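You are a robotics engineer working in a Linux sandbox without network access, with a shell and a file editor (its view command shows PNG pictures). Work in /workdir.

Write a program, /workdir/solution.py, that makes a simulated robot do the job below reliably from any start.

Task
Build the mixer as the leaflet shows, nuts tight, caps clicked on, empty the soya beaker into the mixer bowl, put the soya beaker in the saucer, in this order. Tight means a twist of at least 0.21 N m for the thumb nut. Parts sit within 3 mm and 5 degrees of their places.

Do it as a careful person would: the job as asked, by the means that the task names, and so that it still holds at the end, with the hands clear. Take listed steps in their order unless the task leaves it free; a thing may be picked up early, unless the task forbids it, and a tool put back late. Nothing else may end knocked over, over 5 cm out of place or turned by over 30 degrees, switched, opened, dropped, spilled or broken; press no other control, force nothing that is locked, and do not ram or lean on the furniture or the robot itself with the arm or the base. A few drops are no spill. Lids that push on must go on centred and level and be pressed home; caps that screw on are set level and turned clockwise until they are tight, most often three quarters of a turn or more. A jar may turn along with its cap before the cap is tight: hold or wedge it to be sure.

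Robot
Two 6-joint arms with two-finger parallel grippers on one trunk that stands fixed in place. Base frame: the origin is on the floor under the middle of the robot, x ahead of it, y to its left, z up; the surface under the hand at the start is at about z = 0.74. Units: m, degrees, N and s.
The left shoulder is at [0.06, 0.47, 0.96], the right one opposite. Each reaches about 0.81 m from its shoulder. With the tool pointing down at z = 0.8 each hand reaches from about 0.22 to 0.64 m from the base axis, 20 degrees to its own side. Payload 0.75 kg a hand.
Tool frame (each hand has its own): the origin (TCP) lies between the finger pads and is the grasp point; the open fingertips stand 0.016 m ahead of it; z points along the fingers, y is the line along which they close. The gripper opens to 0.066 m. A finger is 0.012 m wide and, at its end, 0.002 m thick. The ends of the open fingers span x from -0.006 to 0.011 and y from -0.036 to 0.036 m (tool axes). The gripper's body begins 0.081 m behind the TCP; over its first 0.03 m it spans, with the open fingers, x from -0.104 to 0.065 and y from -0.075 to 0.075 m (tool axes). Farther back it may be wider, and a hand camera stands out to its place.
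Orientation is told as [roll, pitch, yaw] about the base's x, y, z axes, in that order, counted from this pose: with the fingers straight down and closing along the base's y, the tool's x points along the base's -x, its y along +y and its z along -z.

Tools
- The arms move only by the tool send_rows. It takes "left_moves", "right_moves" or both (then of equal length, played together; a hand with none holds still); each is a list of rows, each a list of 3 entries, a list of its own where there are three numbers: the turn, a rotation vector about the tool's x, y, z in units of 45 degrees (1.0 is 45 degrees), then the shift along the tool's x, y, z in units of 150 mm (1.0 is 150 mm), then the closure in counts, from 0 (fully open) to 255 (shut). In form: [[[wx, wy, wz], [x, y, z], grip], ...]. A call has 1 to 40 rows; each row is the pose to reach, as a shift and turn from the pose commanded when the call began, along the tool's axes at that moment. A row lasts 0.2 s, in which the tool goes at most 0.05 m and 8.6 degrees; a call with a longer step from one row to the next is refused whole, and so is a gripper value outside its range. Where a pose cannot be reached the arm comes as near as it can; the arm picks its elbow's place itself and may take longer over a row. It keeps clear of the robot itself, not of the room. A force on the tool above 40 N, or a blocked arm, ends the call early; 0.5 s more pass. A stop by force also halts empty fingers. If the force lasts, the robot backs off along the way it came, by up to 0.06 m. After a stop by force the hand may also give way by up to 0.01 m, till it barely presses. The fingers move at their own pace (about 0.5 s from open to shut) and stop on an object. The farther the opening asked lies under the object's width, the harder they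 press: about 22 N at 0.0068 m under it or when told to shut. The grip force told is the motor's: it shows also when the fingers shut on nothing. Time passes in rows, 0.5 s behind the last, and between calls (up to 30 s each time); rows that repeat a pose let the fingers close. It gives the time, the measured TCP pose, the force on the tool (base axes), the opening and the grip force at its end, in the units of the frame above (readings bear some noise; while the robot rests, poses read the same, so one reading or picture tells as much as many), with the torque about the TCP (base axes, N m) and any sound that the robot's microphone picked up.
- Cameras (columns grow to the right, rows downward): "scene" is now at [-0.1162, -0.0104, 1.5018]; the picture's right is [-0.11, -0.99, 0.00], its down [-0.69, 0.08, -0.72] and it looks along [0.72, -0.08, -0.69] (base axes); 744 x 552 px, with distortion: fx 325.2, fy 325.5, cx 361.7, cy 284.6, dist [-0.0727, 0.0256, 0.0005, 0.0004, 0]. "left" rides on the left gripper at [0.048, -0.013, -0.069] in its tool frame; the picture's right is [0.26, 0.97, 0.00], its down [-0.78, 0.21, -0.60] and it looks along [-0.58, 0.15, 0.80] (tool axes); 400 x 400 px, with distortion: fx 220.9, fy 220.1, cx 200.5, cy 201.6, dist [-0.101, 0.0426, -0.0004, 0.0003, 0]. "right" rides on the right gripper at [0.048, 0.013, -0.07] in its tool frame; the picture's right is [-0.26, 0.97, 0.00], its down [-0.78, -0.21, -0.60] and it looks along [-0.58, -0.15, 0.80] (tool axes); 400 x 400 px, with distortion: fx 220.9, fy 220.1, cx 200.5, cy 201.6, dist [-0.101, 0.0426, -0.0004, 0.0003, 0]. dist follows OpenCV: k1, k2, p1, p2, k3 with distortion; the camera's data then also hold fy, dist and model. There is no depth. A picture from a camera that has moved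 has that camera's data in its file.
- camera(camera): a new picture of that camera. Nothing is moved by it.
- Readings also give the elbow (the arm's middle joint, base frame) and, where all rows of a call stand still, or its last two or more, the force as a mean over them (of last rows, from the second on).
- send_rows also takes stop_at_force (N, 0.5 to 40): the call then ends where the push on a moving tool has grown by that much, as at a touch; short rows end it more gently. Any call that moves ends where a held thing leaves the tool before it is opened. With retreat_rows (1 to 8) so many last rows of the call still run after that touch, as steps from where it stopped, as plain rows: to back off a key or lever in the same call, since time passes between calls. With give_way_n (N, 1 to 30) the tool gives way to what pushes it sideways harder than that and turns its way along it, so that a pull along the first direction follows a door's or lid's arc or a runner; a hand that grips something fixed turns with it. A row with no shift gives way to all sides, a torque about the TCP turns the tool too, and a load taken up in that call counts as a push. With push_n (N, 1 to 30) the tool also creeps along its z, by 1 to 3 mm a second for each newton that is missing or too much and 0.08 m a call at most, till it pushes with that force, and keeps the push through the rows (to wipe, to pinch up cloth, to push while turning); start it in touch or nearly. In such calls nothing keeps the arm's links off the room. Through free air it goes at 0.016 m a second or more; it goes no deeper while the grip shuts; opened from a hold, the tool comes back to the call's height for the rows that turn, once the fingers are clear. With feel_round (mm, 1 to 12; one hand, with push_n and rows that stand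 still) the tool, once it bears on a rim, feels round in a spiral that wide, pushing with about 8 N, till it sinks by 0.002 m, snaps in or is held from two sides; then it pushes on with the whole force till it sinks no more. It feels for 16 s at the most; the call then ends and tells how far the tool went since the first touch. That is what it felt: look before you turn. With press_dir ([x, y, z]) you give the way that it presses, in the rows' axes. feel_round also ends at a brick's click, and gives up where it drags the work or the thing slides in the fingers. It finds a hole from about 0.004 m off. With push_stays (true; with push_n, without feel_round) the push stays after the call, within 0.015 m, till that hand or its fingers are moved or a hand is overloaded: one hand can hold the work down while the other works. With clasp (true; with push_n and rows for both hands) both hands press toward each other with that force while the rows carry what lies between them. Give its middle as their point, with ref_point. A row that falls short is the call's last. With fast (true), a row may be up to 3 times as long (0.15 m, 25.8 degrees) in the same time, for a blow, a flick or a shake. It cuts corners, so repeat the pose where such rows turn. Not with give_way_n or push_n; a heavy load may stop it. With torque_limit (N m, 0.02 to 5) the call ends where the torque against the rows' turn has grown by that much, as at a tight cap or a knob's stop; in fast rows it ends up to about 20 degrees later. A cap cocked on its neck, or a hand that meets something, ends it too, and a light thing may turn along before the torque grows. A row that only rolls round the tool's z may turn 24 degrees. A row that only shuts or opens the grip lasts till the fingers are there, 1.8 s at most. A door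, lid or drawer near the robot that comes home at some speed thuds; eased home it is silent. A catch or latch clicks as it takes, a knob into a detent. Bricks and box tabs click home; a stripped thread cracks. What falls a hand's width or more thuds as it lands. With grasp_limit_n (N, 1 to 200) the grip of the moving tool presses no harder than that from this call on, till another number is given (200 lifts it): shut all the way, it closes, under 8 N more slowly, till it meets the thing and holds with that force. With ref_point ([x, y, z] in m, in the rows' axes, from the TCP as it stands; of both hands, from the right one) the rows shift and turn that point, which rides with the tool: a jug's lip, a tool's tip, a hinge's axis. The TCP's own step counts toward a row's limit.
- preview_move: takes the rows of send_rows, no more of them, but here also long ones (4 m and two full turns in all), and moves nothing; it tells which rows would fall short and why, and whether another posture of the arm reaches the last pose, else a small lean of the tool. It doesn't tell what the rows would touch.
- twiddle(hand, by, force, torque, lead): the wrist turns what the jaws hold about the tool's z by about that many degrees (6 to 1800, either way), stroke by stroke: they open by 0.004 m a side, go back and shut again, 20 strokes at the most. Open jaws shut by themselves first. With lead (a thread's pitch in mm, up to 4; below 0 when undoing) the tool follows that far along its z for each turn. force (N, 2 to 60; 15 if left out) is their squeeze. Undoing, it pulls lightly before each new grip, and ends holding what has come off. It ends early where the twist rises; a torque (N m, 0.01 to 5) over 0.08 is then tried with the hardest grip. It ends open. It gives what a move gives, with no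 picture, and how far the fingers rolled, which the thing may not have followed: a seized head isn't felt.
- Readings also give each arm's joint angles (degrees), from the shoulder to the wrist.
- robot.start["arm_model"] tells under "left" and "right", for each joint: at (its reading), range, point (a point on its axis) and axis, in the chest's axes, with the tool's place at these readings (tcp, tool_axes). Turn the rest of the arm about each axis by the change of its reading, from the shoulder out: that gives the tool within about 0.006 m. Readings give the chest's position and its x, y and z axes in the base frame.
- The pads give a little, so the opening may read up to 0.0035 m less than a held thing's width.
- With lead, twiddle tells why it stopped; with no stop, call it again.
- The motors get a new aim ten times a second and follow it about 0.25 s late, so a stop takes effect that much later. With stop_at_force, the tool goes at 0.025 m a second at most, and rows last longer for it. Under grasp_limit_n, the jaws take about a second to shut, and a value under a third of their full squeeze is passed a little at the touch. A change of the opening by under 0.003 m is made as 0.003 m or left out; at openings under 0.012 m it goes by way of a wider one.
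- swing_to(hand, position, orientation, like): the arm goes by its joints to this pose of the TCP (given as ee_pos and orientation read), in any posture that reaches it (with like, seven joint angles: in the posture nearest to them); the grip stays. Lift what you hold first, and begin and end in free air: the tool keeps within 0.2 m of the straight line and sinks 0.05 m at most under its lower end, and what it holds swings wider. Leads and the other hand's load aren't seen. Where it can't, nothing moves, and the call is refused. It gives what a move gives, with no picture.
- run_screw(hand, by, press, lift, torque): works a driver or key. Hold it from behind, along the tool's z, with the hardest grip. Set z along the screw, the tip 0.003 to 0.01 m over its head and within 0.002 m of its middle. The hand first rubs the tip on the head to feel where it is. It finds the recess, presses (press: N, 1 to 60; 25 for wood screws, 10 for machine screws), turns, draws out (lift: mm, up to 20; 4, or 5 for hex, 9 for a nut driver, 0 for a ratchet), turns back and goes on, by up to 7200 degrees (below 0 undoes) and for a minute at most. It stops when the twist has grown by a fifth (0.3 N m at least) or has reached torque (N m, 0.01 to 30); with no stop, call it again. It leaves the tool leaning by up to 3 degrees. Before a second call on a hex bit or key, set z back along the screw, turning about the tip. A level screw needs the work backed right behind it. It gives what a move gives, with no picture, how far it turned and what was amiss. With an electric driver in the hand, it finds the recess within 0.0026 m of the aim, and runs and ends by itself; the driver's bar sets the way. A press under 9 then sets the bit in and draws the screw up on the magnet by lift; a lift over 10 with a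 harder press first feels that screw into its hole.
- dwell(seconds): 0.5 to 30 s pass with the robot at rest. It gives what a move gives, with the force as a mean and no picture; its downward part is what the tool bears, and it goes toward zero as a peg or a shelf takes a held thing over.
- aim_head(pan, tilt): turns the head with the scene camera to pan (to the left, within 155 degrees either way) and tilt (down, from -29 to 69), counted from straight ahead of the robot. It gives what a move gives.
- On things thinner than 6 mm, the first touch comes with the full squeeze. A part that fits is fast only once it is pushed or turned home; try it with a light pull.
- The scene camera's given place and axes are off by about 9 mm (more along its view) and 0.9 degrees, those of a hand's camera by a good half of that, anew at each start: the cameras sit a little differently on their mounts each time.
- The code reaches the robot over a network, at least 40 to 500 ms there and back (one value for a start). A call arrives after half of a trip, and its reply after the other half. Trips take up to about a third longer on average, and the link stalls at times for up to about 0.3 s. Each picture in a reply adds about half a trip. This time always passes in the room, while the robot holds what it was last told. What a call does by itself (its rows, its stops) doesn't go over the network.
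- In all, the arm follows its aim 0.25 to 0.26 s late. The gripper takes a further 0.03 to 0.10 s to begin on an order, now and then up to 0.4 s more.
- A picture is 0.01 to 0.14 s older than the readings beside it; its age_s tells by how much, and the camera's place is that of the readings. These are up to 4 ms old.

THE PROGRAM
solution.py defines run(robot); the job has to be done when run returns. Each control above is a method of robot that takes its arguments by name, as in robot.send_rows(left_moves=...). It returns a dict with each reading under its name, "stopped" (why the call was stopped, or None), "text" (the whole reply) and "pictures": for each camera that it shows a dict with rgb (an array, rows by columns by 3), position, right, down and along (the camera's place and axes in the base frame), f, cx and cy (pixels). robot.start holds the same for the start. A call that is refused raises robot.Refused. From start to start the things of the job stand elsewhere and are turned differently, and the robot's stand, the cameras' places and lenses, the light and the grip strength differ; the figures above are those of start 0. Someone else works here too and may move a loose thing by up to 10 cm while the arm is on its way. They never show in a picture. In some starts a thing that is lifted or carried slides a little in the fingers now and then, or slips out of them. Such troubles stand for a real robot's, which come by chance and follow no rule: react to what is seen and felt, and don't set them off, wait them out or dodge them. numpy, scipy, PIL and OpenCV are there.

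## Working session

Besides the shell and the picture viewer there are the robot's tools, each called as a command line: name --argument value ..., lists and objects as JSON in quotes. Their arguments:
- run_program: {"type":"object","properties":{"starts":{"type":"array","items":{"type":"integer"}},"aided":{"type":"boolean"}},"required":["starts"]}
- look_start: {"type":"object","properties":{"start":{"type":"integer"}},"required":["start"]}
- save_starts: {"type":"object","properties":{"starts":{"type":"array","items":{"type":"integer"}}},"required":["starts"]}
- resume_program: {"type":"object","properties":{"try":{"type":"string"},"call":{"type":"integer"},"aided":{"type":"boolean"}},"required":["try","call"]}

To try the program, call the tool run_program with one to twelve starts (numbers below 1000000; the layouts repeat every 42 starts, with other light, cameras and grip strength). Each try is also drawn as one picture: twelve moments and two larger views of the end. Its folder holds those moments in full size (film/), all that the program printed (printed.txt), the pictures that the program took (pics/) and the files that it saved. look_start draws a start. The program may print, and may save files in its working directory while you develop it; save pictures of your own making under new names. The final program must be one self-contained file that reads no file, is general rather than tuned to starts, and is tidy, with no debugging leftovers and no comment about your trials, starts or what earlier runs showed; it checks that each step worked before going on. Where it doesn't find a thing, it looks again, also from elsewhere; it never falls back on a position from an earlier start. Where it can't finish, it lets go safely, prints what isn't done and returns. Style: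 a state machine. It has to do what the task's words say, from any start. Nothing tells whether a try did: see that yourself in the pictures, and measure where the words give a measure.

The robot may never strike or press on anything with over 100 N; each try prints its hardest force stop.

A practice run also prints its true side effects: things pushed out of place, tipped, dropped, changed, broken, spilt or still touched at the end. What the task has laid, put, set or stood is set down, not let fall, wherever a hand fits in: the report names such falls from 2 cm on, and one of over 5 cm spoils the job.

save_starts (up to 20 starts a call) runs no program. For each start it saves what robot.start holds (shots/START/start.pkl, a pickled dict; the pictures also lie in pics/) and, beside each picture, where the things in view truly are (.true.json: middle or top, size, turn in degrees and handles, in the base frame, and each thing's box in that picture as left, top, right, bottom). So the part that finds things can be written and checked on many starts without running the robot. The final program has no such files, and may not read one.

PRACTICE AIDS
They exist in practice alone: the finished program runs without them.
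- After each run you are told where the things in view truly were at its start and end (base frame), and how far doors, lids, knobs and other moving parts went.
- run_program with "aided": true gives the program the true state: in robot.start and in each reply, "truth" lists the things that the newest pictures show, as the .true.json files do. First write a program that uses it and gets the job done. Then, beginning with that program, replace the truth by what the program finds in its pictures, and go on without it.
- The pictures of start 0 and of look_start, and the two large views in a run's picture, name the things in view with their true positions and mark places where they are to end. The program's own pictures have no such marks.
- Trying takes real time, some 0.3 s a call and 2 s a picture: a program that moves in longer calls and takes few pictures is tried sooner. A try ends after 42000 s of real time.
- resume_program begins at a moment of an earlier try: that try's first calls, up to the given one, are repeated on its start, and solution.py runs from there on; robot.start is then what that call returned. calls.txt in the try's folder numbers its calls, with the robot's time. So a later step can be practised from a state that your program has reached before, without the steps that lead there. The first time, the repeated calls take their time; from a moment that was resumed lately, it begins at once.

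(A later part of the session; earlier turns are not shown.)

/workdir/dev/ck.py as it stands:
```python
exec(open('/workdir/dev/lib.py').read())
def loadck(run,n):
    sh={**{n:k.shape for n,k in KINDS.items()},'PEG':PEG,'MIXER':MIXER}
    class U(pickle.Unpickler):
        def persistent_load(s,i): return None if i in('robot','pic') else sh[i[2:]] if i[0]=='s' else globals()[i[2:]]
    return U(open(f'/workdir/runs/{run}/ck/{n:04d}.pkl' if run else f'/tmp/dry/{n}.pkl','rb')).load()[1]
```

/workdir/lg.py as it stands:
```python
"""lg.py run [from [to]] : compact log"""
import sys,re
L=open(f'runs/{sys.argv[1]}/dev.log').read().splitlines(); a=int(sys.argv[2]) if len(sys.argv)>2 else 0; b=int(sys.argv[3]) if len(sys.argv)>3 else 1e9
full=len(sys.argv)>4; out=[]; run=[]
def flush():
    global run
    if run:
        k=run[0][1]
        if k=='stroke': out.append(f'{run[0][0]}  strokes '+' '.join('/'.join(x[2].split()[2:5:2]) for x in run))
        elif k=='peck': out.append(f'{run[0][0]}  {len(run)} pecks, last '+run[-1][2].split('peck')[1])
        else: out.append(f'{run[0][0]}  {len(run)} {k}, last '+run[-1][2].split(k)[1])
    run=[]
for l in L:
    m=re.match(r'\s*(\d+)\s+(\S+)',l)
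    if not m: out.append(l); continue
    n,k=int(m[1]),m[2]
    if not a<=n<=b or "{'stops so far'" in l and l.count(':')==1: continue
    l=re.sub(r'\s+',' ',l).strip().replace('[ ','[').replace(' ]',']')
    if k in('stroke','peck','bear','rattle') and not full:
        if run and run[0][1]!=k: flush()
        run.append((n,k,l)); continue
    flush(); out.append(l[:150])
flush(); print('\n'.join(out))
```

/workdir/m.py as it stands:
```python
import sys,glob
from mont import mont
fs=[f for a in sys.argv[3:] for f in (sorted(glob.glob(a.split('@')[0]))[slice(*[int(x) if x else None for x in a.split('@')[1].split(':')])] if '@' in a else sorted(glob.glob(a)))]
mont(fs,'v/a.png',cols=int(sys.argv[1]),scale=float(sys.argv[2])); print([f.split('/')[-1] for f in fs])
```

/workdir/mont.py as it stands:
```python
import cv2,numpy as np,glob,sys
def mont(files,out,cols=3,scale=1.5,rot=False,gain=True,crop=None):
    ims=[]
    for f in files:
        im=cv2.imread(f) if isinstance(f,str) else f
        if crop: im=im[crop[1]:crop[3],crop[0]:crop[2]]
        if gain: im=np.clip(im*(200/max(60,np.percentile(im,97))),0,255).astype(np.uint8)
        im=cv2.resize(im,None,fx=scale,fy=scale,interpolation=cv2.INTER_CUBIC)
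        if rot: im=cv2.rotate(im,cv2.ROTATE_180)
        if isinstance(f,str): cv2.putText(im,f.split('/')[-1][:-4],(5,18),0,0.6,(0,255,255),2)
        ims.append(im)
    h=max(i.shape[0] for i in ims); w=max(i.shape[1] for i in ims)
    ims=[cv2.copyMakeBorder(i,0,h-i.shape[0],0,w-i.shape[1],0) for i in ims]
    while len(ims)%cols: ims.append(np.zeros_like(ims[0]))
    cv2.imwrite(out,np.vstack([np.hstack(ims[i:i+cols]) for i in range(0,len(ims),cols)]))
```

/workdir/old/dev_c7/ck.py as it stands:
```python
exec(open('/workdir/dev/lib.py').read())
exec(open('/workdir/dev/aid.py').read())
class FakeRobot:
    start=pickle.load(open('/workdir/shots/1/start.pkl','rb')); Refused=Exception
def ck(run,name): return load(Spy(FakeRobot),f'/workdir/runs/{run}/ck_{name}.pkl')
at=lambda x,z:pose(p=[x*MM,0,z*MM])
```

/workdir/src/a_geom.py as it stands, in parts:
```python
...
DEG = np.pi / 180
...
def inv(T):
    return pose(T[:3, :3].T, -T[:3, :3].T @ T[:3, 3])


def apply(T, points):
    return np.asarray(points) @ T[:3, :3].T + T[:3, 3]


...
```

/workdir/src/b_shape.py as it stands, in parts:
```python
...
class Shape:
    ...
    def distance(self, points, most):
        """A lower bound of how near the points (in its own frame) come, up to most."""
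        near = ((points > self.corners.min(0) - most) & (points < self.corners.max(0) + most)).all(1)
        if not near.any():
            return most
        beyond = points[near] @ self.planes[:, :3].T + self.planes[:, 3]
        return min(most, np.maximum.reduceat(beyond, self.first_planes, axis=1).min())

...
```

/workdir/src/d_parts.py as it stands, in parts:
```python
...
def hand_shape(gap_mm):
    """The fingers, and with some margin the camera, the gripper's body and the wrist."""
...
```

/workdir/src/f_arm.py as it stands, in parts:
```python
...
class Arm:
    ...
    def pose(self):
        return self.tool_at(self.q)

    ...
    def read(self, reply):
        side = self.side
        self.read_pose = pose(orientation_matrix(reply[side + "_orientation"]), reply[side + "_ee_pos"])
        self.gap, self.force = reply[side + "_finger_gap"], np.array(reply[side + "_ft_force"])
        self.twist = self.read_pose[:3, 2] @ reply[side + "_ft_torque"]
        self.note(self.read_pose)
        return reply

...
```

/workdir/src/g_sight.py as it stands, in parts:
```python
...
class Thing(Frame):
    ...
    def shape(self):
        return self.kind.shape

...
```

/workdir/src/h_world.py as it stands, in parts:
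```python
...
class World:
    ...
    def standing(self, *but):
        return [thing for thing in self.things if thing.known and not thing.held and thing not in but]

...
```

```bash
cd /workdir; python lg.py 051_start76
```

```text
0 == wake (fit the bowl) t 0
18 == survey (fit the bowl) t 17
39 == gather (fit the bowl) t 69
43 make_out crank cap True 1.14 axis [6.2 -7.8 0.]
43 drag crank cap right [751.3 -409.3 750.6] -> [711.3 -409.3 750.6]
58 == seek (fit the bowl) t 123
63 find crank cap True 0.89 [723.4 -425. 750.6]
63 == gather (fit the bowl) t 136
68 make_out crank cap True 1.12 axis [6.3 -7.8 0.]
68 == walk_stand (fit the bowl) t 153 [577.9 -29.2 30.]
68 pick bridge right cost 0.8 lean 0 w 42 [349.1 21.5 744.7] -> [476. -552. 740.]
82 gap 41.4 in hand [-0.1 0.2 -0.9] turn [-0.3 -0.5 0.1]
91 == walk_stand (fit the bowl) t 211 [577.9 -29.1 30.]
99  6 bear, last  [1.6 -9.4 0.] at [488. -161.6 809.8] read [5.6 17.8 -1.3] gap 2.2
107 pull right -1.0 32 creep [577.9 -29.1 30.] want [593.6 -112.1 62.] guess [576.9 -71.3 44.9]
111 == walk_stand (fit the bowl) t 258 [565.2 -69.1 43.2]
119  3 bear, last  [3.9 -3.3 0.] at [489.8 -171.6 820.6] read [-21. -3. -0.9] gap 7.8
124 pull right -1.0 6 [565.2 -69.1 43.2] want [574.7 -78.2 49.2] guess [572.2 -80.9 49.2]
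128 == walk_stand (fit the bowl) t 302 [572.9 -79.5 48.9]
137  7 bear, last  [-6.3 3.4 0.] at [397.2 -119.9 809.] read [19. 3.3 -5.2] gap 2.9
146 pull right -1.0 -32 creep [572.9 -79.5 48.9] want [494.5 -48.2 16.9] guess [510.9 -66.1 26.4]
150 == walk_stand (fit the bowl) t 356 [508.1 -77. 27.3]
158  4 bear, last  [2.9 -7.4 0.] at [626.7 -43.6 816.9] read [0.8 15.5 0.] gap 5.8
164 pull right 1.0 -6 [508.1 -77. 27.3] want [513.4 -88.9 21.3] guess [511.2 -88.5 22.]
168 == walk_stand (fit the bowl) t 398 [509.8 -89.9 22.3]
177  5 bear, last  [-0.3 3.9 0.] at [376.2 -66.5 794.7] read [-6.5 -17.8 0.4] gap 6.1
184 pull right -1.0 -17 [509.8 -89.9 22.3] want [500.9 -54. 5.3] guess [500.1 -54. 4.8]
188 == walk_stand (fit the bowl) t 446 [499.7 -51.8 5.6]
196  8 bear, last  [-2.9 -8.8 0.] at [610.3 -147.9 804.6] read [8.3 17.7 0.1] gap 5.1
206 pull right 1.0 -24 [499.7 -51.8 5.6] want [493.9 -103.4 -18.4] guess [490.4 -105.3 -19.3]
210 == walk_stand (fit the bowl) t 493 [490.5 -108. -17.8]
218  6 bear, last  [-3.4 -6.2 0.] at [582.5 -184.3 788.7] read [12.9 20.1 -0.1] gap 7.8
226 pull right 1.0 -11 [490.5 -108. -17.8] want [481. -130. -28.8] guess [473.5 -124.8 -27.9]
230 == walk_stand (fit the bowl) t 536 [479.7 -127. -27.]
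239  4 bear, last  [1.7 4.5 0.] at [606.2 -167.2 796.7] read [-9.6 -17.8 -7.3] gap 4.5
245 pull right 1.0 6 [479.7 -127. -27.] want [485.1 -115.1 -21.] guess [489.6 -118.9 -21.5]
249 == walk_stand (fit the bowl) t 580 [485.7 -116.9 -21.5]
258  5 bear, last  [1.9 2.4 0.] at [402.2 -6.7 793.5] read [-12.7 -22.1 -5.2] gap 4.5
265 pull right -1.0 -17 [485.7 -116.9 -21.5] want [504.2 -84.9 -38.5] guess [499.8 -82.6 -38.5]
269 == walk_stand (fit the bowl) t 623 [495.5 -78.5 -37.6]
278  3 bear, last  [-0.6 -1.1 0.] at [366.9 -41.3 792.7] read [9.5 24.7 -0.3] gap 6.1
283 pull right -1.0 11 [495.5 -78.5 -37.6] want [482.7 -98.8 -26.6] guess [477.9 -95.5 -26.6]
287 == walk_stand (fit the bowl) t 664 [477.8 -96. -27.2]
291 make_out bush True 0.95 axis [0. -0. 10.]
291 pick bush right cost 0.5 lean 0 w 30 [329. -174.9 749.9] -> [584. -480. 740.]
301 gap 28.5 in hand [0.7 0.5 0.8] turn [-0.5 -1.1 0.]
310 == walk_stand (fit the bowl) t 719 [471.7 -97.8 -28.2]
318  4 bear, last  [1.3 4.5 0.] at [609.2 -111.5 794.9] read [-3.8 -13.9 -10.5] gap 4.3
324 pull right 1.0 11 [471.7 -97.8 -28.2] want [480.9 -75.7 -17.2] guess [489.6 -74.7 -16.3]
328 == walk_stand (fit the bowl) t 762 [483.9 -72.9 -16.9]
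336  4 bear, last  [1. 5.1 0.] at [618.3 -90.7 796.7] read [1.2 -11.1 -11.3] gap 3.8
342 pull right 1.0 6 [483.9 -72.9 -16.9] want [487.1 -60.2 -10.9] guess [494.7 -63. -11.4]
346 == walk_stand (fit the bowl) t 803 [487.6 -61.9 -11.8]
354  4 bear, last  [-2.3 -5.8 0.] at [594.7 -116.9 823.1] read [17.3 25.8 3.6] gap 7.8
358 !! row 3 (right hand): the held thing left the tool; the commanded pose is now the
358  1 bear, last  [-3.3 -7.3 0.] at [596. -160.2 801.6] read [-1.7 -0.5 0.1] gap 0.0
361 pull right 1.0 -32 [487.6 -61.9 -11.8] want [455.5 -122.9 -43.8] guess [484.1 -99.3 -28.3]
365 == walk_stand (fit the bowl) t 846 [484.7 -76.6 -17.8]
374  4 bear, last  [1.1 5. 0.] at [618.4 -95.3 800.2] read [-3.3 -15.4 -10.2] gap 4.2
380 pull right 1.0 6 [484.7 -76.6 -17.8] want [488. -63.9 -11.8] guess [494.2 -66.7 -12.4]
381 look stand:False 0.44
384 == walk_stand (fit the bowl) t 894 [489.4 -65.3 -12.7]
392  7 bear, last  [-2.6 -3.5 0.] at [561.4 -189.3 777.9] read [12.3 17.7 -4.] gap 5.3
401 pull right 1.0 -24 [489.4 -65.3 -12.7] want [467.6 -112.5 -36.7] guess [460.2 -111.2 -37.6]
405 == walk_stand (fit the bowl) t 939 [458.2 -112.9 -36.3]
414  4 bear, last  [2.6 2.4 0.] at [384.2 -0.8 795.5] read [-17.9 -14.1 -6.7] gap 4.5
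420 pull right -1.0 -11 [458.2 -112.9 -36.3] want [474.1 -95.1 -47.3] guess [470. -92.4 -47.1]
424 == walk_stand (fit the bowl) t 984 [474.6 -96.2 -46.4]
433  2 bear, last  [-0.8 -0.7 0.] at [545.2 -208.7 791.9] read [20.6 11.2 -2.1] gap 5.0
437 pull right 1.0 -6 [474.6 -96.2 -46.4] want [464.7 -104.7 -52.4] guess [467.9 -107.7 -52.3]
441 == walk_stand (fit the bowl) t 1024 [465.8 -104.9 -52.1]
450  3 bear, last  [-1.4 -1.4 0.] at [370.1 -20.1 791.7] read [14.4 18.7 -0.5] gap 5.8
455 pull right -1.0 6 [465.8 -104.9 -52.1] want [455.9 -113.5 -46.1] guess [456.3 -111.7 -46.8]
459 == walk_stand (fit the bowl) t 1066 [456.8 -113. -47.1]
459 == gather (fit the bowl) t 1066
459 == make_room (fit the bowl) t 1066
459 == fetch (fit the bowl) t 1066
459 pick bowl left cost 0.4 lean 0 w 2 [631.4 315. 775.4] -> [456.8 -113. 754.2]
470 gap 2.6 in hand [2.1 -1.4 3.6] turn [0.5 1.2 -0.5]
470 == fit (fit the bowl) t 1096
481  1 pecks, last  off [0. 0.] at [-0.6 -1.3 -3.2]
484  1 rattle, last  3.3 [0.3 -0.9 -4.9]
489 let go at [0.2 -1.5 -5.1] seen True [-1. 0.7 -0.9]
489 == check_seat (fit the bowl) t 1136
494 == fetch (fit the paddle) t 1151
494 pick paddle right cost 0.5 lean 30 w 12 [683.6 -299.2 806.6] -> [455. -112.8 755.6]
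505 gap 10.9 in hand [-1. -0.1 -1.1] turn [0.9 -1.8 0.5]
505 == fit (fit the paddle) t 1174
512  1 pecks, last  off [0. 0.] at [-1.2 -0.6 10.2]
518 let go at [-0.1 1.1 0.5] seen True [-0.7 -0.2 3.6]
518 == check_seat (fit the paddle) t 1200
522 == fetch (fit the sleeve) t 1209
522 pick sleeve right cost 0.1 lean 15 w 20 [441.1 -345.7 795.4] -> [542.1 -204.5 754.4]
535 gap 19.0 in hand [-0.8 0.7 -0.9] turn [-0.1 0.3 -0.]
535 == fit (fit the sleeve) t 1235
545  3 pecks, last  off [1.4 0.] at [-0.3 -0.8 116.8]
561  2 rattle, last  2.5 [0.7 0.1 -0.8]
573 let go at [-0.4 -0.2 -0.8] seen True [-0. 0.4 -0.3]
573 == check_seat (fit the sleeve) t 1316
577 == fetch (fit the sleeve) t 1324
577 pick sleeve right cost 0.1 lean 0 w 20 [440.8 -287.9 795.5] -> [371.5 -22. 754.]
589 gap 19.0 in hand [0.1 1.1 -0.7] turn [-0.4 -0.4 0.1]
589 == fit (fit the sleeve) t 1348
598  2 pecks, last  off [0. 0.] at [-1.2 -2.3 115.1]
614 let go at [-0.3 -3. 0.3] seen True [0.2 -0.4 -0.1]
614 == check_seat (fit the sleeve) t 1394
618 == fetch (fit the bridge) t 1403
618 pick bridge right cost 0.3 lean 0 w 42 [478.6 -552.6 745.] -> [457.7 -110.9 849.1]
630 gap 41.3 in hand [0.6 0.5 -0.2] turn [0.5 -0.2 0.1]
630 == fit (fit the bridge) t 1426
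635 look stand:False 0.45
642 look stand:False 0.41
645  1 pecks, last  off [0. 0.] at [-0.1 0.6 27.5]
647 look stand:False 0.45
649  2 pecks, last  off [1.4 0.] at [0.8 -1.1 27.3]
653 look stand:False 0.43
657  2 pecks, last  off [0.7 1.2] at [1.8 0.3 27.3]
662 look stand:False 0.43
667  1 pecks, last  off [-0.7 -1.2] at [-1.1 -2.1 22.]
673 look stand:False 0.44
673 let go at [-2. -2.8 -0.2] seen False [1. -0.5 -0.5]
673 == check_seat (fit the bridge) t 1509
677 == fetch (fit the bush) t 1516
677 pick bush right cost 0.2 lean 0 w 30 [585. -480.1 750.1] -> [457.1 -112.6 848.4]
688 gap 27.4 in hand [-0.6 0.8 -0.9] turn [-0.8 2.7 -0.]
688 == fit (fit the bush) t 1539
692 look stand:False 0.40
694 look stand:False 0.40
696  1 pecks, last  off [0. 0.] at [-0.3 -0.4 34.3]
703 let go at [1.9 2. 0.7] seen True [0.8 0.4 -0.3]
703 == check_seat (fit the bush) t 1566
707 == fetch (fit the nut) t 1576
711 make_out nut True 0.98 axis [-0. 0. 10.]
711 pick nut right cost 0.4 lean 15 w 28 [335. -466.9 747.] -> [540.9 -205.3 859.5]
722 gap 27.0 in hand [0.3 0.2 0.4] turn [1.3 -2. 0.4]
722 == fit (fit the nut) t 1604
730  1 pecks, last  off [0. 0.] at [-2.2 0.1 9.2]
735 let go at [-1.7 0. 4.8] seen True [0.3 0.6 7.1]
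735 == check_seat (fit the nut) t 1627
739 == tighten_nut (fit the nut) t 1635
750  strokes 294/-0.08 295/-0.03 294/-0.10 294/-0.07 294/-0.05 37/0.09 294/-0.04 295/-0.06 92/0.20
845 final twist -0.28
855  strokes 9/0.19 25/0.21 26/0.16 28/0.13
917 SETBACK the fingers did not close on the nut tighten_nut/tighten
917 == recover (fit the nut) t 1961
920 == tighten_nut (fit the nut) t 1965
928  strokes 24/0.09 25/0.23
954 == fetch (fit the nut) t 2012
959 make_out nut True 0.94 axis [-0. -0. 10.]
959 pick nut right cost 0.3 lean 0 w 28 [619.2 -409.2 747.] -> [372.9 -21.2 859.8]
971 gap 26.9 in hand [-3.2 -0.2 1.] turn [1.7 -1.7 0.]
971 == fit (fit the nut) t 2050
982  6 pecks, last  off [-0.7 -1.2] at [-1.5 -1.3 12.2]
1024 let go at [-0.8 -1.8 6.2] seen True [-0.3 -0.2 5.1]
1024 == check_seat (fit the nut) t 2150
1027 look stand:False 0.41
1028 look stand:False 0.43
1028 == tighten_nut (fit the nut) t 2158
1041  strokes 294/-0.07 295/-0.04 294/-0.09 294/-0.10 295/-0.06 295/-0.05 295/-0.05 146/0.17
1121 final twist -0.35
1125 == fetch (fit the crank) t 2385
1125 pick crank right cost 0.2 lean 0 w 16 [522. -384.4 756.9] -> [455. -113.5 868.4]
1138 gap 15.0 in hand [-0.2 0.2 0.3] turn [2.5 -2.3 -0.6]
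1138 == fit (fit the crank) t 2409
1149  2 pecks, last  off [0. 0.] at [-1.1 -1.3 17.2]
1161 let go at [2.5 0.6 0.7] seen True [0.6 0. -1.3]
1161 == check_seat (fit the crank) t 2449
1165 == fetch (fit the crank cap) t 2456
1165 pick crank cap right cost 3.0 lean 38 w 38 [725.5 -424.7 750.6] -> [476. -571. 750.6]
1182 gap 37.3 in hand [-1.3 0.7 -2.9] turn [-0.5 0. -0.1]
1191 == fetch (fit the crank cap) t 2513
1196 make_out crank cap True 1.15 axis [0. 10. -0.]
1196 pick crank cap right cost 1.9 lean 38 w 21 [476.2 -551.3 750.5] -> [505.7 -165.2 873.3]
1207 gap 20.5 in hand [-1.5 0.8 -0.2] turn [0.1 -0.7 0.2]
1207 == fit (fit the crank cap) t 2546
1220  6 pecks, last  off [-0.7 -1.2] at [0.5 -0.4 13.7]
1248  1 rattle, last  16.7 [1.1 0.8 10.7]
1254 let go at [3.9 1.6 7.3] seen True [-0.6 0.4 0.3]
1254 == check_seat (fit the crank cap) t 2643
1258 == press_cap (fit the crank cap) t 2651
1267  3 bear, last  [-0. -0. -10.] at [516.8 -162.7 911.3] read [-5. -3.2 14.6] gap 4.0
1270 ++ {'heard': 'snap'}
1270  1 bear, last  [-0. -0. -13.] at [516.7 -162.8 910.4] read [-6.4 -4.4 16.9] gap 4.0
1274 == fetch (fit the shaft cap) t 2680
1279 make_out shaft cap True 1.30 axis [0. 0. 10.]
1279 pick shaft cap right cost 0.3 lean 0 w 18 [518.1 -476.9 747.9] -> [458.3 -116.3 881.]
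1292 gap 17.1 in hand [0.1 0.4 1.6] turn [0.2 0.6 -0.]
1292 == fit (fit the shaft cap) t 2717
1294 look stand:False 0.37
1298 look stand:False 0.42
1303  1 pecks, last  off [0. 0.] at [-2. -1.7 3.7]
1308 look stand:False 0.40
1308 let go at [-1.3 -0.6 3.] seen True [0.2 0.4 2.2]
1308 == check_seat (fit the shaft cap) t 2746
1312 == press_cap (fit the shaft cap) t 2753
1320  1 bear, last  [-0. -0. -4.] at [456.2 -113.8 897.2] read [1.3 1. 11.6] gap 4.2
1321 ++ {'heard': 'snap'}
1321  2 bear, last  [-0. -0. -10.] at [455.1 -112.1 896.4] read [-4. -3.8 18.] gap 4.3
1326 == empty_beaker (empty the beaker) t 2778
1326 pick beaker left cost 5.4 lean 61 w 54 [446.1 194.1 782.8] -> [518.6 -55.9 841.1]
1339 gap 54.4 in hand [0. 1.8 -0.2] turn [-0.8 -0.2 -1.5]
1363 == place_beaker (put the beaker in the saucer) t 2888
1374 == inspect () t 2913
1406 == finish () t 2967
1407 stand [457.4 -114.8 -47.4] t 2973 setbacks 1
```

```bash
cd /workdir && python lg.py 051_start71
```

```text
0 == wake (fit the bowl) t 0
18 == survey (fit the bowl) t 15
39 find leaflet True 0.65 [759.4 -43.7 873.]
39 find bush False 0.44 [0. 0. 10.]
39 == seek (fit the bowl) t 65
39 == survey (fit the bowl) t 65
60 find bush False 0.53 [0. 0. 10.]
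60 == seek (fit the bowl) t 137
60 == survey (fit the bowl) t 137
81 find bush True 0.86 [324.7 -501. 750.1]
81 == gather (fit the bowl) t 191
81 drag bridge left [227.6 -18.9 739.6] -> [277.1 30.6 739.6]
92 == seek (fit the bowl) t 223
99 find bridge True 0.92 [276.4 29.5 744.9]
99 == gather (fit the bowl) t 243
99 == walk_stand (fit the bowl) t 243 [480.1 -23.6 19.1]
99 pick bridge right cost 1.0 lean 0 w 42 [276.4 29.5 744.9] -> [560. -360. 740.]
110 gap 41.3 in hand [-0.1 -0.1 -0.5] turn [0.7 -0.3 -0.2]
118 == walk_stand (fit the bowl) t 294 [480.1 -23.7 19.1]
118 pick paddle right cost 0.4 lean 0 w 12 [488.2 -260.7 806.6] -> [416. -564. 740.]
127 gap 11.1 in hand [0.5 -0.3 -0.9] turn [0.1 0.1 -0.1]
136 == walk_stand (fit the bowl) t 334 [480.1 -23.6 19.1]
145  5 bear, last  [-1. 1.3 0.] at [326.6 5.5 787.8] read [18.8 -18.7 -1.9] gap 6.0
152 pull left -1.0 -17 creep [480.1 -23.6 19.1] want [447.8 7.9 2.1] guess [453.2 10.1 1.5]
156 == walk_stand (fit the bowl) t 376 [452.9 11.1 1.9]
164  4 bear, last  [0.8 -3.5 0.] at [339.8 -40.9 802.6] read [-5.8 25.3 -8.8] gap 4.3
170 pull left -1.0 11 [452.9 11.1 1.9] want [456. -12.7 12.9] guess [460. -12.8 13.]
174 == walk_stand (fit the bowl) t 414 [452.7 -14.9 12.7]
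184  9 bear, last  [-2.1 -5.9 0.] at [558.8 -130.4 791.8] read [10.5 18.7 -5.] gap 5.1
195 pull right 1.0 -32 [452.7 -14.9 12.7] want [448.7 -83.7 -19.3] guess [441.2 -86.4 -20.7]
199 == walk_stand (fit the bowl) t 464 [439.8 -90.8 -18.8]
208  6 bear, last  [-0.9 -1. 0.] at [498.4 -223.9 777.3] read [15.6 12.8 -7.9] gap 4.4
216 pull right 1.0 -24 [439.8 -90.8 -18.8] want [413.2 -135.5 -42.8] guess [409.1 -136.6 -44.]
217 look stand:False 0.43
220 == walk_stand (fit the bowl) t 498 [402. -136. -42.7]
220 == gather (fit the bowl) t 498
220 == make_room (fit the bowl) t 498
222 look stand:False 0.44
224 make_out crank cap True 1.14 axis [-4.6 8.9 0.]
224 pick crank cap right cost 2.5 lean 0 w 21 [344. -216.3 750.6] -> [572. -571. 750.6]
235 !! row 5 (right hand): the force on the tool passed its limit at 40 N (the reading
235 SETBACK the right arm was stopped: stopped in row 5 (right hand): the force on the tool passed its limit at 40 N (the readings are from after the 
235 == recover (fit the bowl) t 531
238 == make_room (fit the bowl) t 535
238 pick crank cap right cost 2.6 lean 0 w 21 [343.6 -216. 750.4] -> [572. -571. 750.6]
248 !! row 4 (right hand): the force on the tool passed its limit at 42 N (the reading
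248 SETBACK the right arm was stopped: stopped in row 4 (right hand): the force on the tool passed its limit at 42 N (the readings are from after the 
248 == recover (fit the bowl) t 551
251 == make_room (fit the bowl) t 555
254 look stand:False 0.33
256 make_out shaft cap True 1.30 axis [-0. 0. 10.]
256 == fetch (fit the bowl) t 567
256 pick bowl left cost 0.2 lean 0 w 2 [542.2 263. 775.7] -> [401.8 -135.4 754.3]
267 gap 2.5 in hand [-4.8 -3.2 3.5] turn [1.5 -1.7 1.3]
267 == fit (fit the bowl) t 591
276  1 pecks, last  off [0. 0.] at [-1.7 3.4 -1.1]
281 let go at [-2.1 3.4 -2.5] seen True [-1.1 0.3 -1.4]
281 == check_seat (fit the bowl) t 616
285 == fetch (fit the paddle) t 630
285 pick paddle right cost 0.0 lean 0 w 12 [417.6 -563.3 806.5] -> [400.6 -134.2 754.6]
295 SETBACK the paddle slipped out of the fingers fetch/pick_up/check
295 == recover (fit the paddle) t 649
298 == seek (fit the paddle) t 654
305 find paddle True 0.82 [418.1 -563.6 806.5]
305 == fetch (fit the paddle) t 668
305 pick paddle right cost 0.0 lean 0 w 12 [418.1 -563.6 806.5] -> [400.6 -134.2 754.7]
315 gap 11.1 in hand [0.1 -1. -1.1] turn [0.7 -0. 0.2]
315 == fit (fit the paddle) t 687
324  1 pecks, last  off [0. 0.] at [-0.6 -1.5 9.9]
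331 let go at [1.5 0.2 1.8] seen True [0.7 1. 2.4]
331 == check_seat (fit the paddle) t 717
335 == fetch (fit the sleeve) t 723
335 pick sleeve right cost 0.0 lean 0 w 20 [350. -374.3 795.3] -> [493.6 -219.9 754.5]
347 gap 19.0 in hand [-1.5 -1.3 -0.1] turn [1. -0.7 0.]
347 == fit (fit the sleeve) t 742
358  1 pecks, last  off [0. 0.] at [-2.2 -0.7 111.6]
363  1 rattle, last  65.9 [-0.8 -0.4 55.5]
371 look paddle:False 0.41
371 let go at [-1.5 -0.6 -0.8] seen True [-0.4 0. -0.7]
371 == check_seat (fit the sleeve) t 790
375 == fetch (fit the sleeve) t 795
375 pick sleeve right cost 0.0 lean 0 w 20 [348. -314.1 795.5] -> [311.1 -49.8 754.4]
386 gap 17.7 in hand [-1. -0.2 0.5] turn [0.1 0.1 0.]
386 == fit (fit the sleeve) t 814
397  1 pecks, last  off [0. 0.] at [-0.3 -0.5 117.]
408 let go at [-0.8 -1.1 -0.1] seen True [-0.2 -0.5 -0.5]
408 == check_seat (fit the sleeve) t 854
412 == fetch (fit the bridge) t 861
412 pick bridge right cost 0.3 lean 0 w 42 [560.9 -359.8 744.8] -> [401.8 -134.8 849.2]
424 gap 41.4 in hand [1. 0.1 0.7] turn [-0.1 -0.2 0.2]
424 == fit (fit the bridge) t 883
428 look stand:None 0.00
435 look stand:None 0.00
439  1 pecks, last  off [0. 0.] at [-0.7 -0.8 23.3]
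444  3 rattle, last  7.5 [0.1 -0.3 3.4]
459 let go at [-0.4 -1. -3.2] seen True [0.4 -0.6 0.]
459 == check_seat (fit the bridge) t 958
463 == fetch (fit the bush) t 965
467 make_out bush True 0.99 axis [-0. 0. 10.]
467 pick bush right cost 0.3 lean 15 w 30 [324.8 -495. 757.9] -> [401.2 -135.8 849.5]
480 gap 28.8 in hand [0.8 0. -0.3] turn [0.1 0.2 0.]
480 == fit (fit the bush) t 998
490  1 pecks, last  off [0. 0.] at [-0.2 -0.1 35.8]
496  1 rattle, last  8.9 [-0.1 0.1 2.]
501 let go at [0.3 0.5 0.5] seen True [-0.2 0.8 0.5]
501 == check_seat (fit the bush) t 1042
505 == fetch (fit the nut) t 1047
509 make_out nut True 0.96 axis [-0. -0. 10.]
509 pick nut right cost 0.3 lean 15 w 28 [288.6 -406.3 755.] -> [493.8 -219.8 859.3]
521 gap 25.1 in hand [-0.5 0.1 1.] turn [-0.8 -3.1 -0.2]
521 == fit (fit the nut) t 1078
527  1 pecks, last  off [0. 0.] at [-0.6 -0.1 13.5]
532 let go at [-0.5 -0.5 5.1] seen True [0. -0.1 5.]
532 == check_seat (fit the nut) t 1099
536 == tighten_nut (fit the nut) t 1106
546  strokes 295/-0.06 295/-0.06 295/-0.04 294/-0.05 295/-0.04 295/-0.03 294/-0.03 127/0.21
619 final twist -0.37
623 == fetch (fit the nut) t 1295
628 make_out nut True 0.87 axis [-0. 0. 10.]
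628 pick nut right cost 0.3 lean 0 w 28 [498.2 -536.6 747.1] -> [310.6 -50.1 859.6]
640 gap 26.9 in hand [-1.3 -0.7 2.8] turn [2.2 -3.6 0.1]
640 == fit (fit the nut) t 1326
646 look sleeve:False 0.44
649  5 pecks, last  off [0.7 1.2] at [-0.3 0.3 9.7]
673 let go at [-0.9 0.3 5.9] seen True [-0. 0.4 6.6]
673 == check_seat (fit the nut) t 1386
677 == tighten_nut (fit the nut) t 1392
688  strokes 295/-0.02 294/-0.04 295/-0.00 294/-0.11 295/0.01 295/-0.04 294/-0.09 181/0.14
764 final twist -0.36
768 == fetch (fit the crank) t 1592
768 pick crank right cost 0.3 lean 0 w 16 [547.5 -451. 756.3] -> [403. -134.9 869.4]
778 gap 15.0 in hand [-0.5 -0.3 -0.] turn [0.6 0.1 -0.2]
778 == fit (fit the crank) t 1610
780 look stand:False 0.38
786  1 pecks, last  off [0. 0.] at [-1.6 -0.6 13.1]
790 look stand:False 0.41
793 let go at [-0.7 0.4 -0.2] seen True [-0.3 0.8 0.4]
793 == check_seat (fit the crank) t 1635
797 == fetch (fit the crank cap) t 1642
797 pick shaft cap right cost 0.5 lean 0 w 18 [281.5 -214.9 747.9] -> [476. -468. 740.]
810 gap 16.5 in hand [-0.6 -0.2 1.5] turn [0.7 1.2 -0.]
819 == fetch (fit the crank cap) t 1684
819 SETBACK the crank cap can't be taken fetch/clear_round
819 == recover (fit the crank cap) t 1684
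822 == fetch (fit the crank cap) t 1690
822 SETBACK the crank cap can't be taken fetch/clear_round
822 == recover (fit the crank cap) t 1690
825 == fetch (fit the crank cap) t 1695
825 SETBACK the crank cap can't be taken fetch/clear_round
825 == recover (fit the crank cap) t 1695
828 == fetch (fit the crank cap) t 1700
828 SETBACK the crank cap can't be taken fetch/clear_round
828 == recover (fit the crank cap) t 1700
831 == fetch (fit the crank cap) t 1705
831 SETBACK the crank cap can't be taken fetch/clear_round
831 == recover (fit the crank cap) t 1705
834 == fetch (fit the crank cap) t 1710
834 SETBACK the crank cap can't be taken fetch/clear_round
834 == give_up (fit the crank cap) t 1710
835 stand [403.1 -134.8 -42.3] t 1716 setbacks 9
```

```bash
cd /workdir && ls runs/051_start71/look | awk '$1>"0215" && $1<"0252"' | tr '\n' ' '; sed -n '226,236p' runs/051_start71/calls.txt | cut -c1-150; python m.py 4 0.5 runs/051_start71/look/{0217,0222,0229,0232}*.jpg runs/051_start76/look/{0635,0653,0692,1298}.jpg
```

```text
0217.jpg 0220.jpg 0222.jpg 0224.jpg 0224m.jpg 0227.jpg 0230.jpg 0241.jpg 0244.jpg 226 517.9 s send_rows
227 518.0 s camera
228 520.0 s send_rows
229 522.0 s send_rows
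230 522.1 s camera
231 524.1 s send_rows
232 525.9 s send_rows
233 527.9 s send_rows
234 529.7 s send_rows
235 531.3 s send_rows
236 532.1 s send_rows
['0217.jpg', '0222.jpg', '0635.jpg', '0653.jpg', '0692.jpg', '1298.jpg']
```

View /workdir/v/a.png

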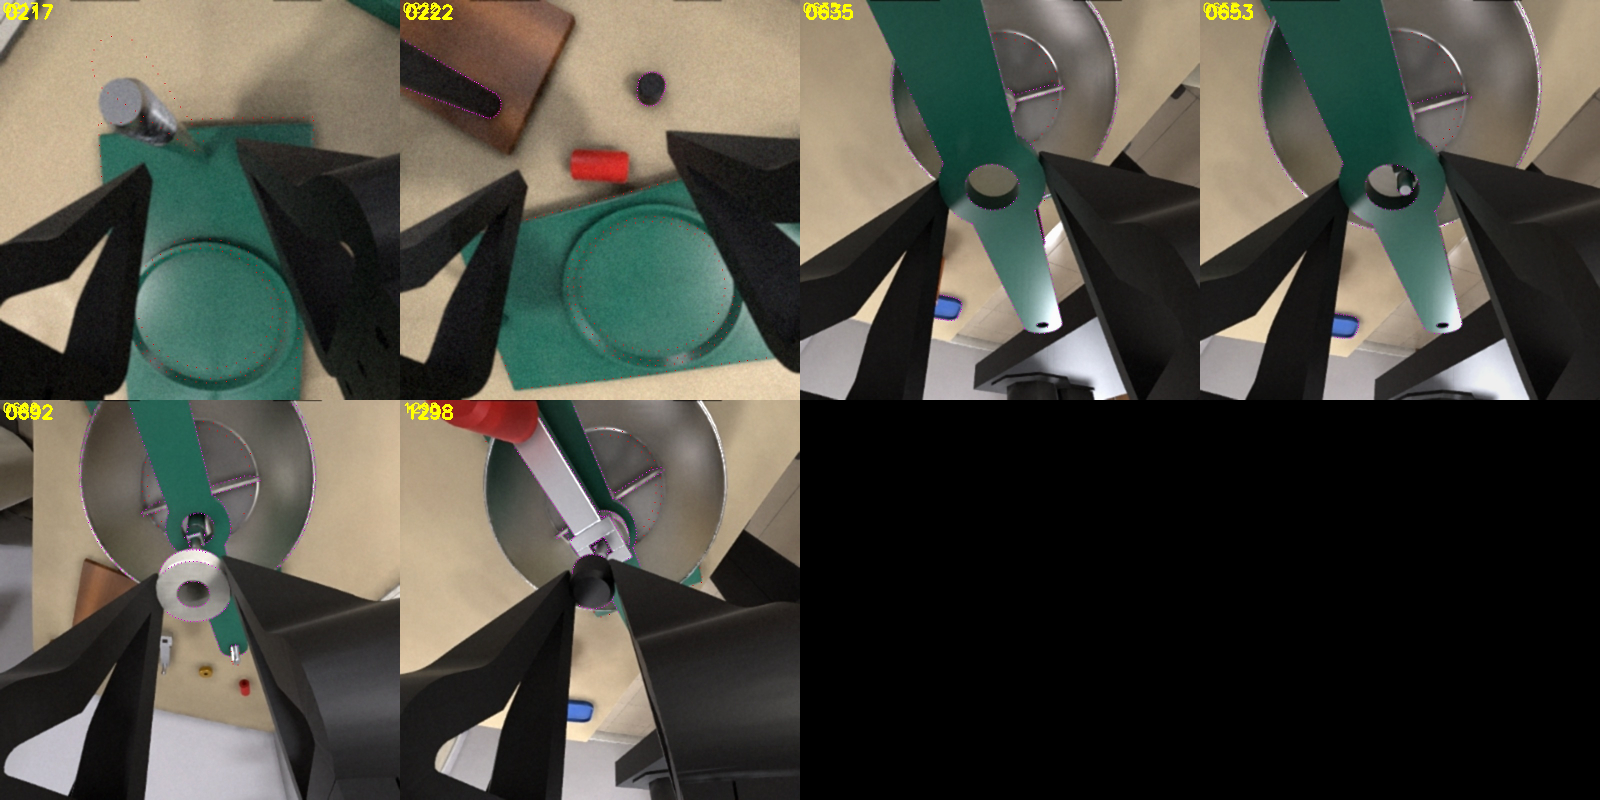

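```bash
cd /workdir && cat > /tmp/a.py <<'EOF'
exec(open('/workdir/dev/ck.py').read())
job=loadck('051_start71',238); W=job.world; t=W['crank cap']; h=job.right
print((h.pose[:3,3]*1e3).round(),h.pose[:3,:3].round(2),(h.q/DEG).round(),h.errors[:6]/DEG)
T=h.pose@pose(p=(0,0,.035)); sh=hand_shape(41)
print({o.name:round(1e3*sh.distance(apply(inv(T)@o.pose,o.shape.cloud),.05),1) for o in W.standing()})
for o in W.standing(): print(o.name,(o.middle*1e3).round(),end='; ')
EOF
python /tmp/a.py; python m.py 4 0.5 runs/051_start71/look/{0227,0230,0241,0244}.jpg; grep -n "force on the tool passed" runs/051_start71/dev.log | cut -c1-400
```

```text
[ 343. -207.  799.] [[ 0.46 -0.89  0.02]
 [-0.89 -0.46  0.02]
 [-0.01 -0.02 -1.  ]] [ 43.  23. 113.   2.  43. -71.] [ 0.199  0.288 -0.319 -1.916 -0.144 -3.768]
{'stand': np.float64(1.7), 'board': np.float64(41.3), 'saucer': 50.0, 'beaker': 50.0, 'bridge': 50.0, 'leaflet': 50.0, 'bowl': 50.0, 'sleeve': np.float64(15.4), 'nut': 50.0, 'crank cap': np.float64(5.5), 'shaft cap': np.float64(23.2), 'paddle': 50.0, 'crank': 50.0, 'bush': 50.0}
stand [ 402. -136.  810.]; board [ 323. -390.  744.]; saucer [360. 296. 746.]; beaker [394. 185. 783.]; bridge [ 561. -360.  745.]; leaflet [759. -44. 873.]; bowl [542. 263. 776.]; sleeve [ 350. -374.  795.]; sleeve [ 348. -314.  795.]; nut [ 498. -537.  747.]; nut [ 288. -406.  755.]; crank cap [ 344. -216.  750.]; shaft cap [ 281. -215.  748.]; paddle [ 417. -563.  806.]; crank [ 547. -451.  756.]; bush [ 325. -501.  750.]; ['0227.jpg', '0230.jpg', '0241.jpg', '0244.jpg']
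61:  235    !! row 5 (right hand): the force on the tool passed its limit at 40 N (the reading
62:  235 SETBACK the right arm was stopped: stopped in row 5 (right hand): the force on the tool passed its limit at 40 N (the readings are from after the stop); the commanded pose is now the measured one make_room/stage_any/stage/pick_up/take_hold/reach_for/check
66:  248    !! row 4 (right hand): the force on the tool passed its limit at 42 N (the reading
67:  248 SETBACK the right arm was stopped: stopped in row 4 (right hand): the force on the tool passed its limit at 42 N (the readings are from after the stop); the commanded pose is now the measured one make_room/stage_any/stage/pick_up/take_hold/reach_for/check
```

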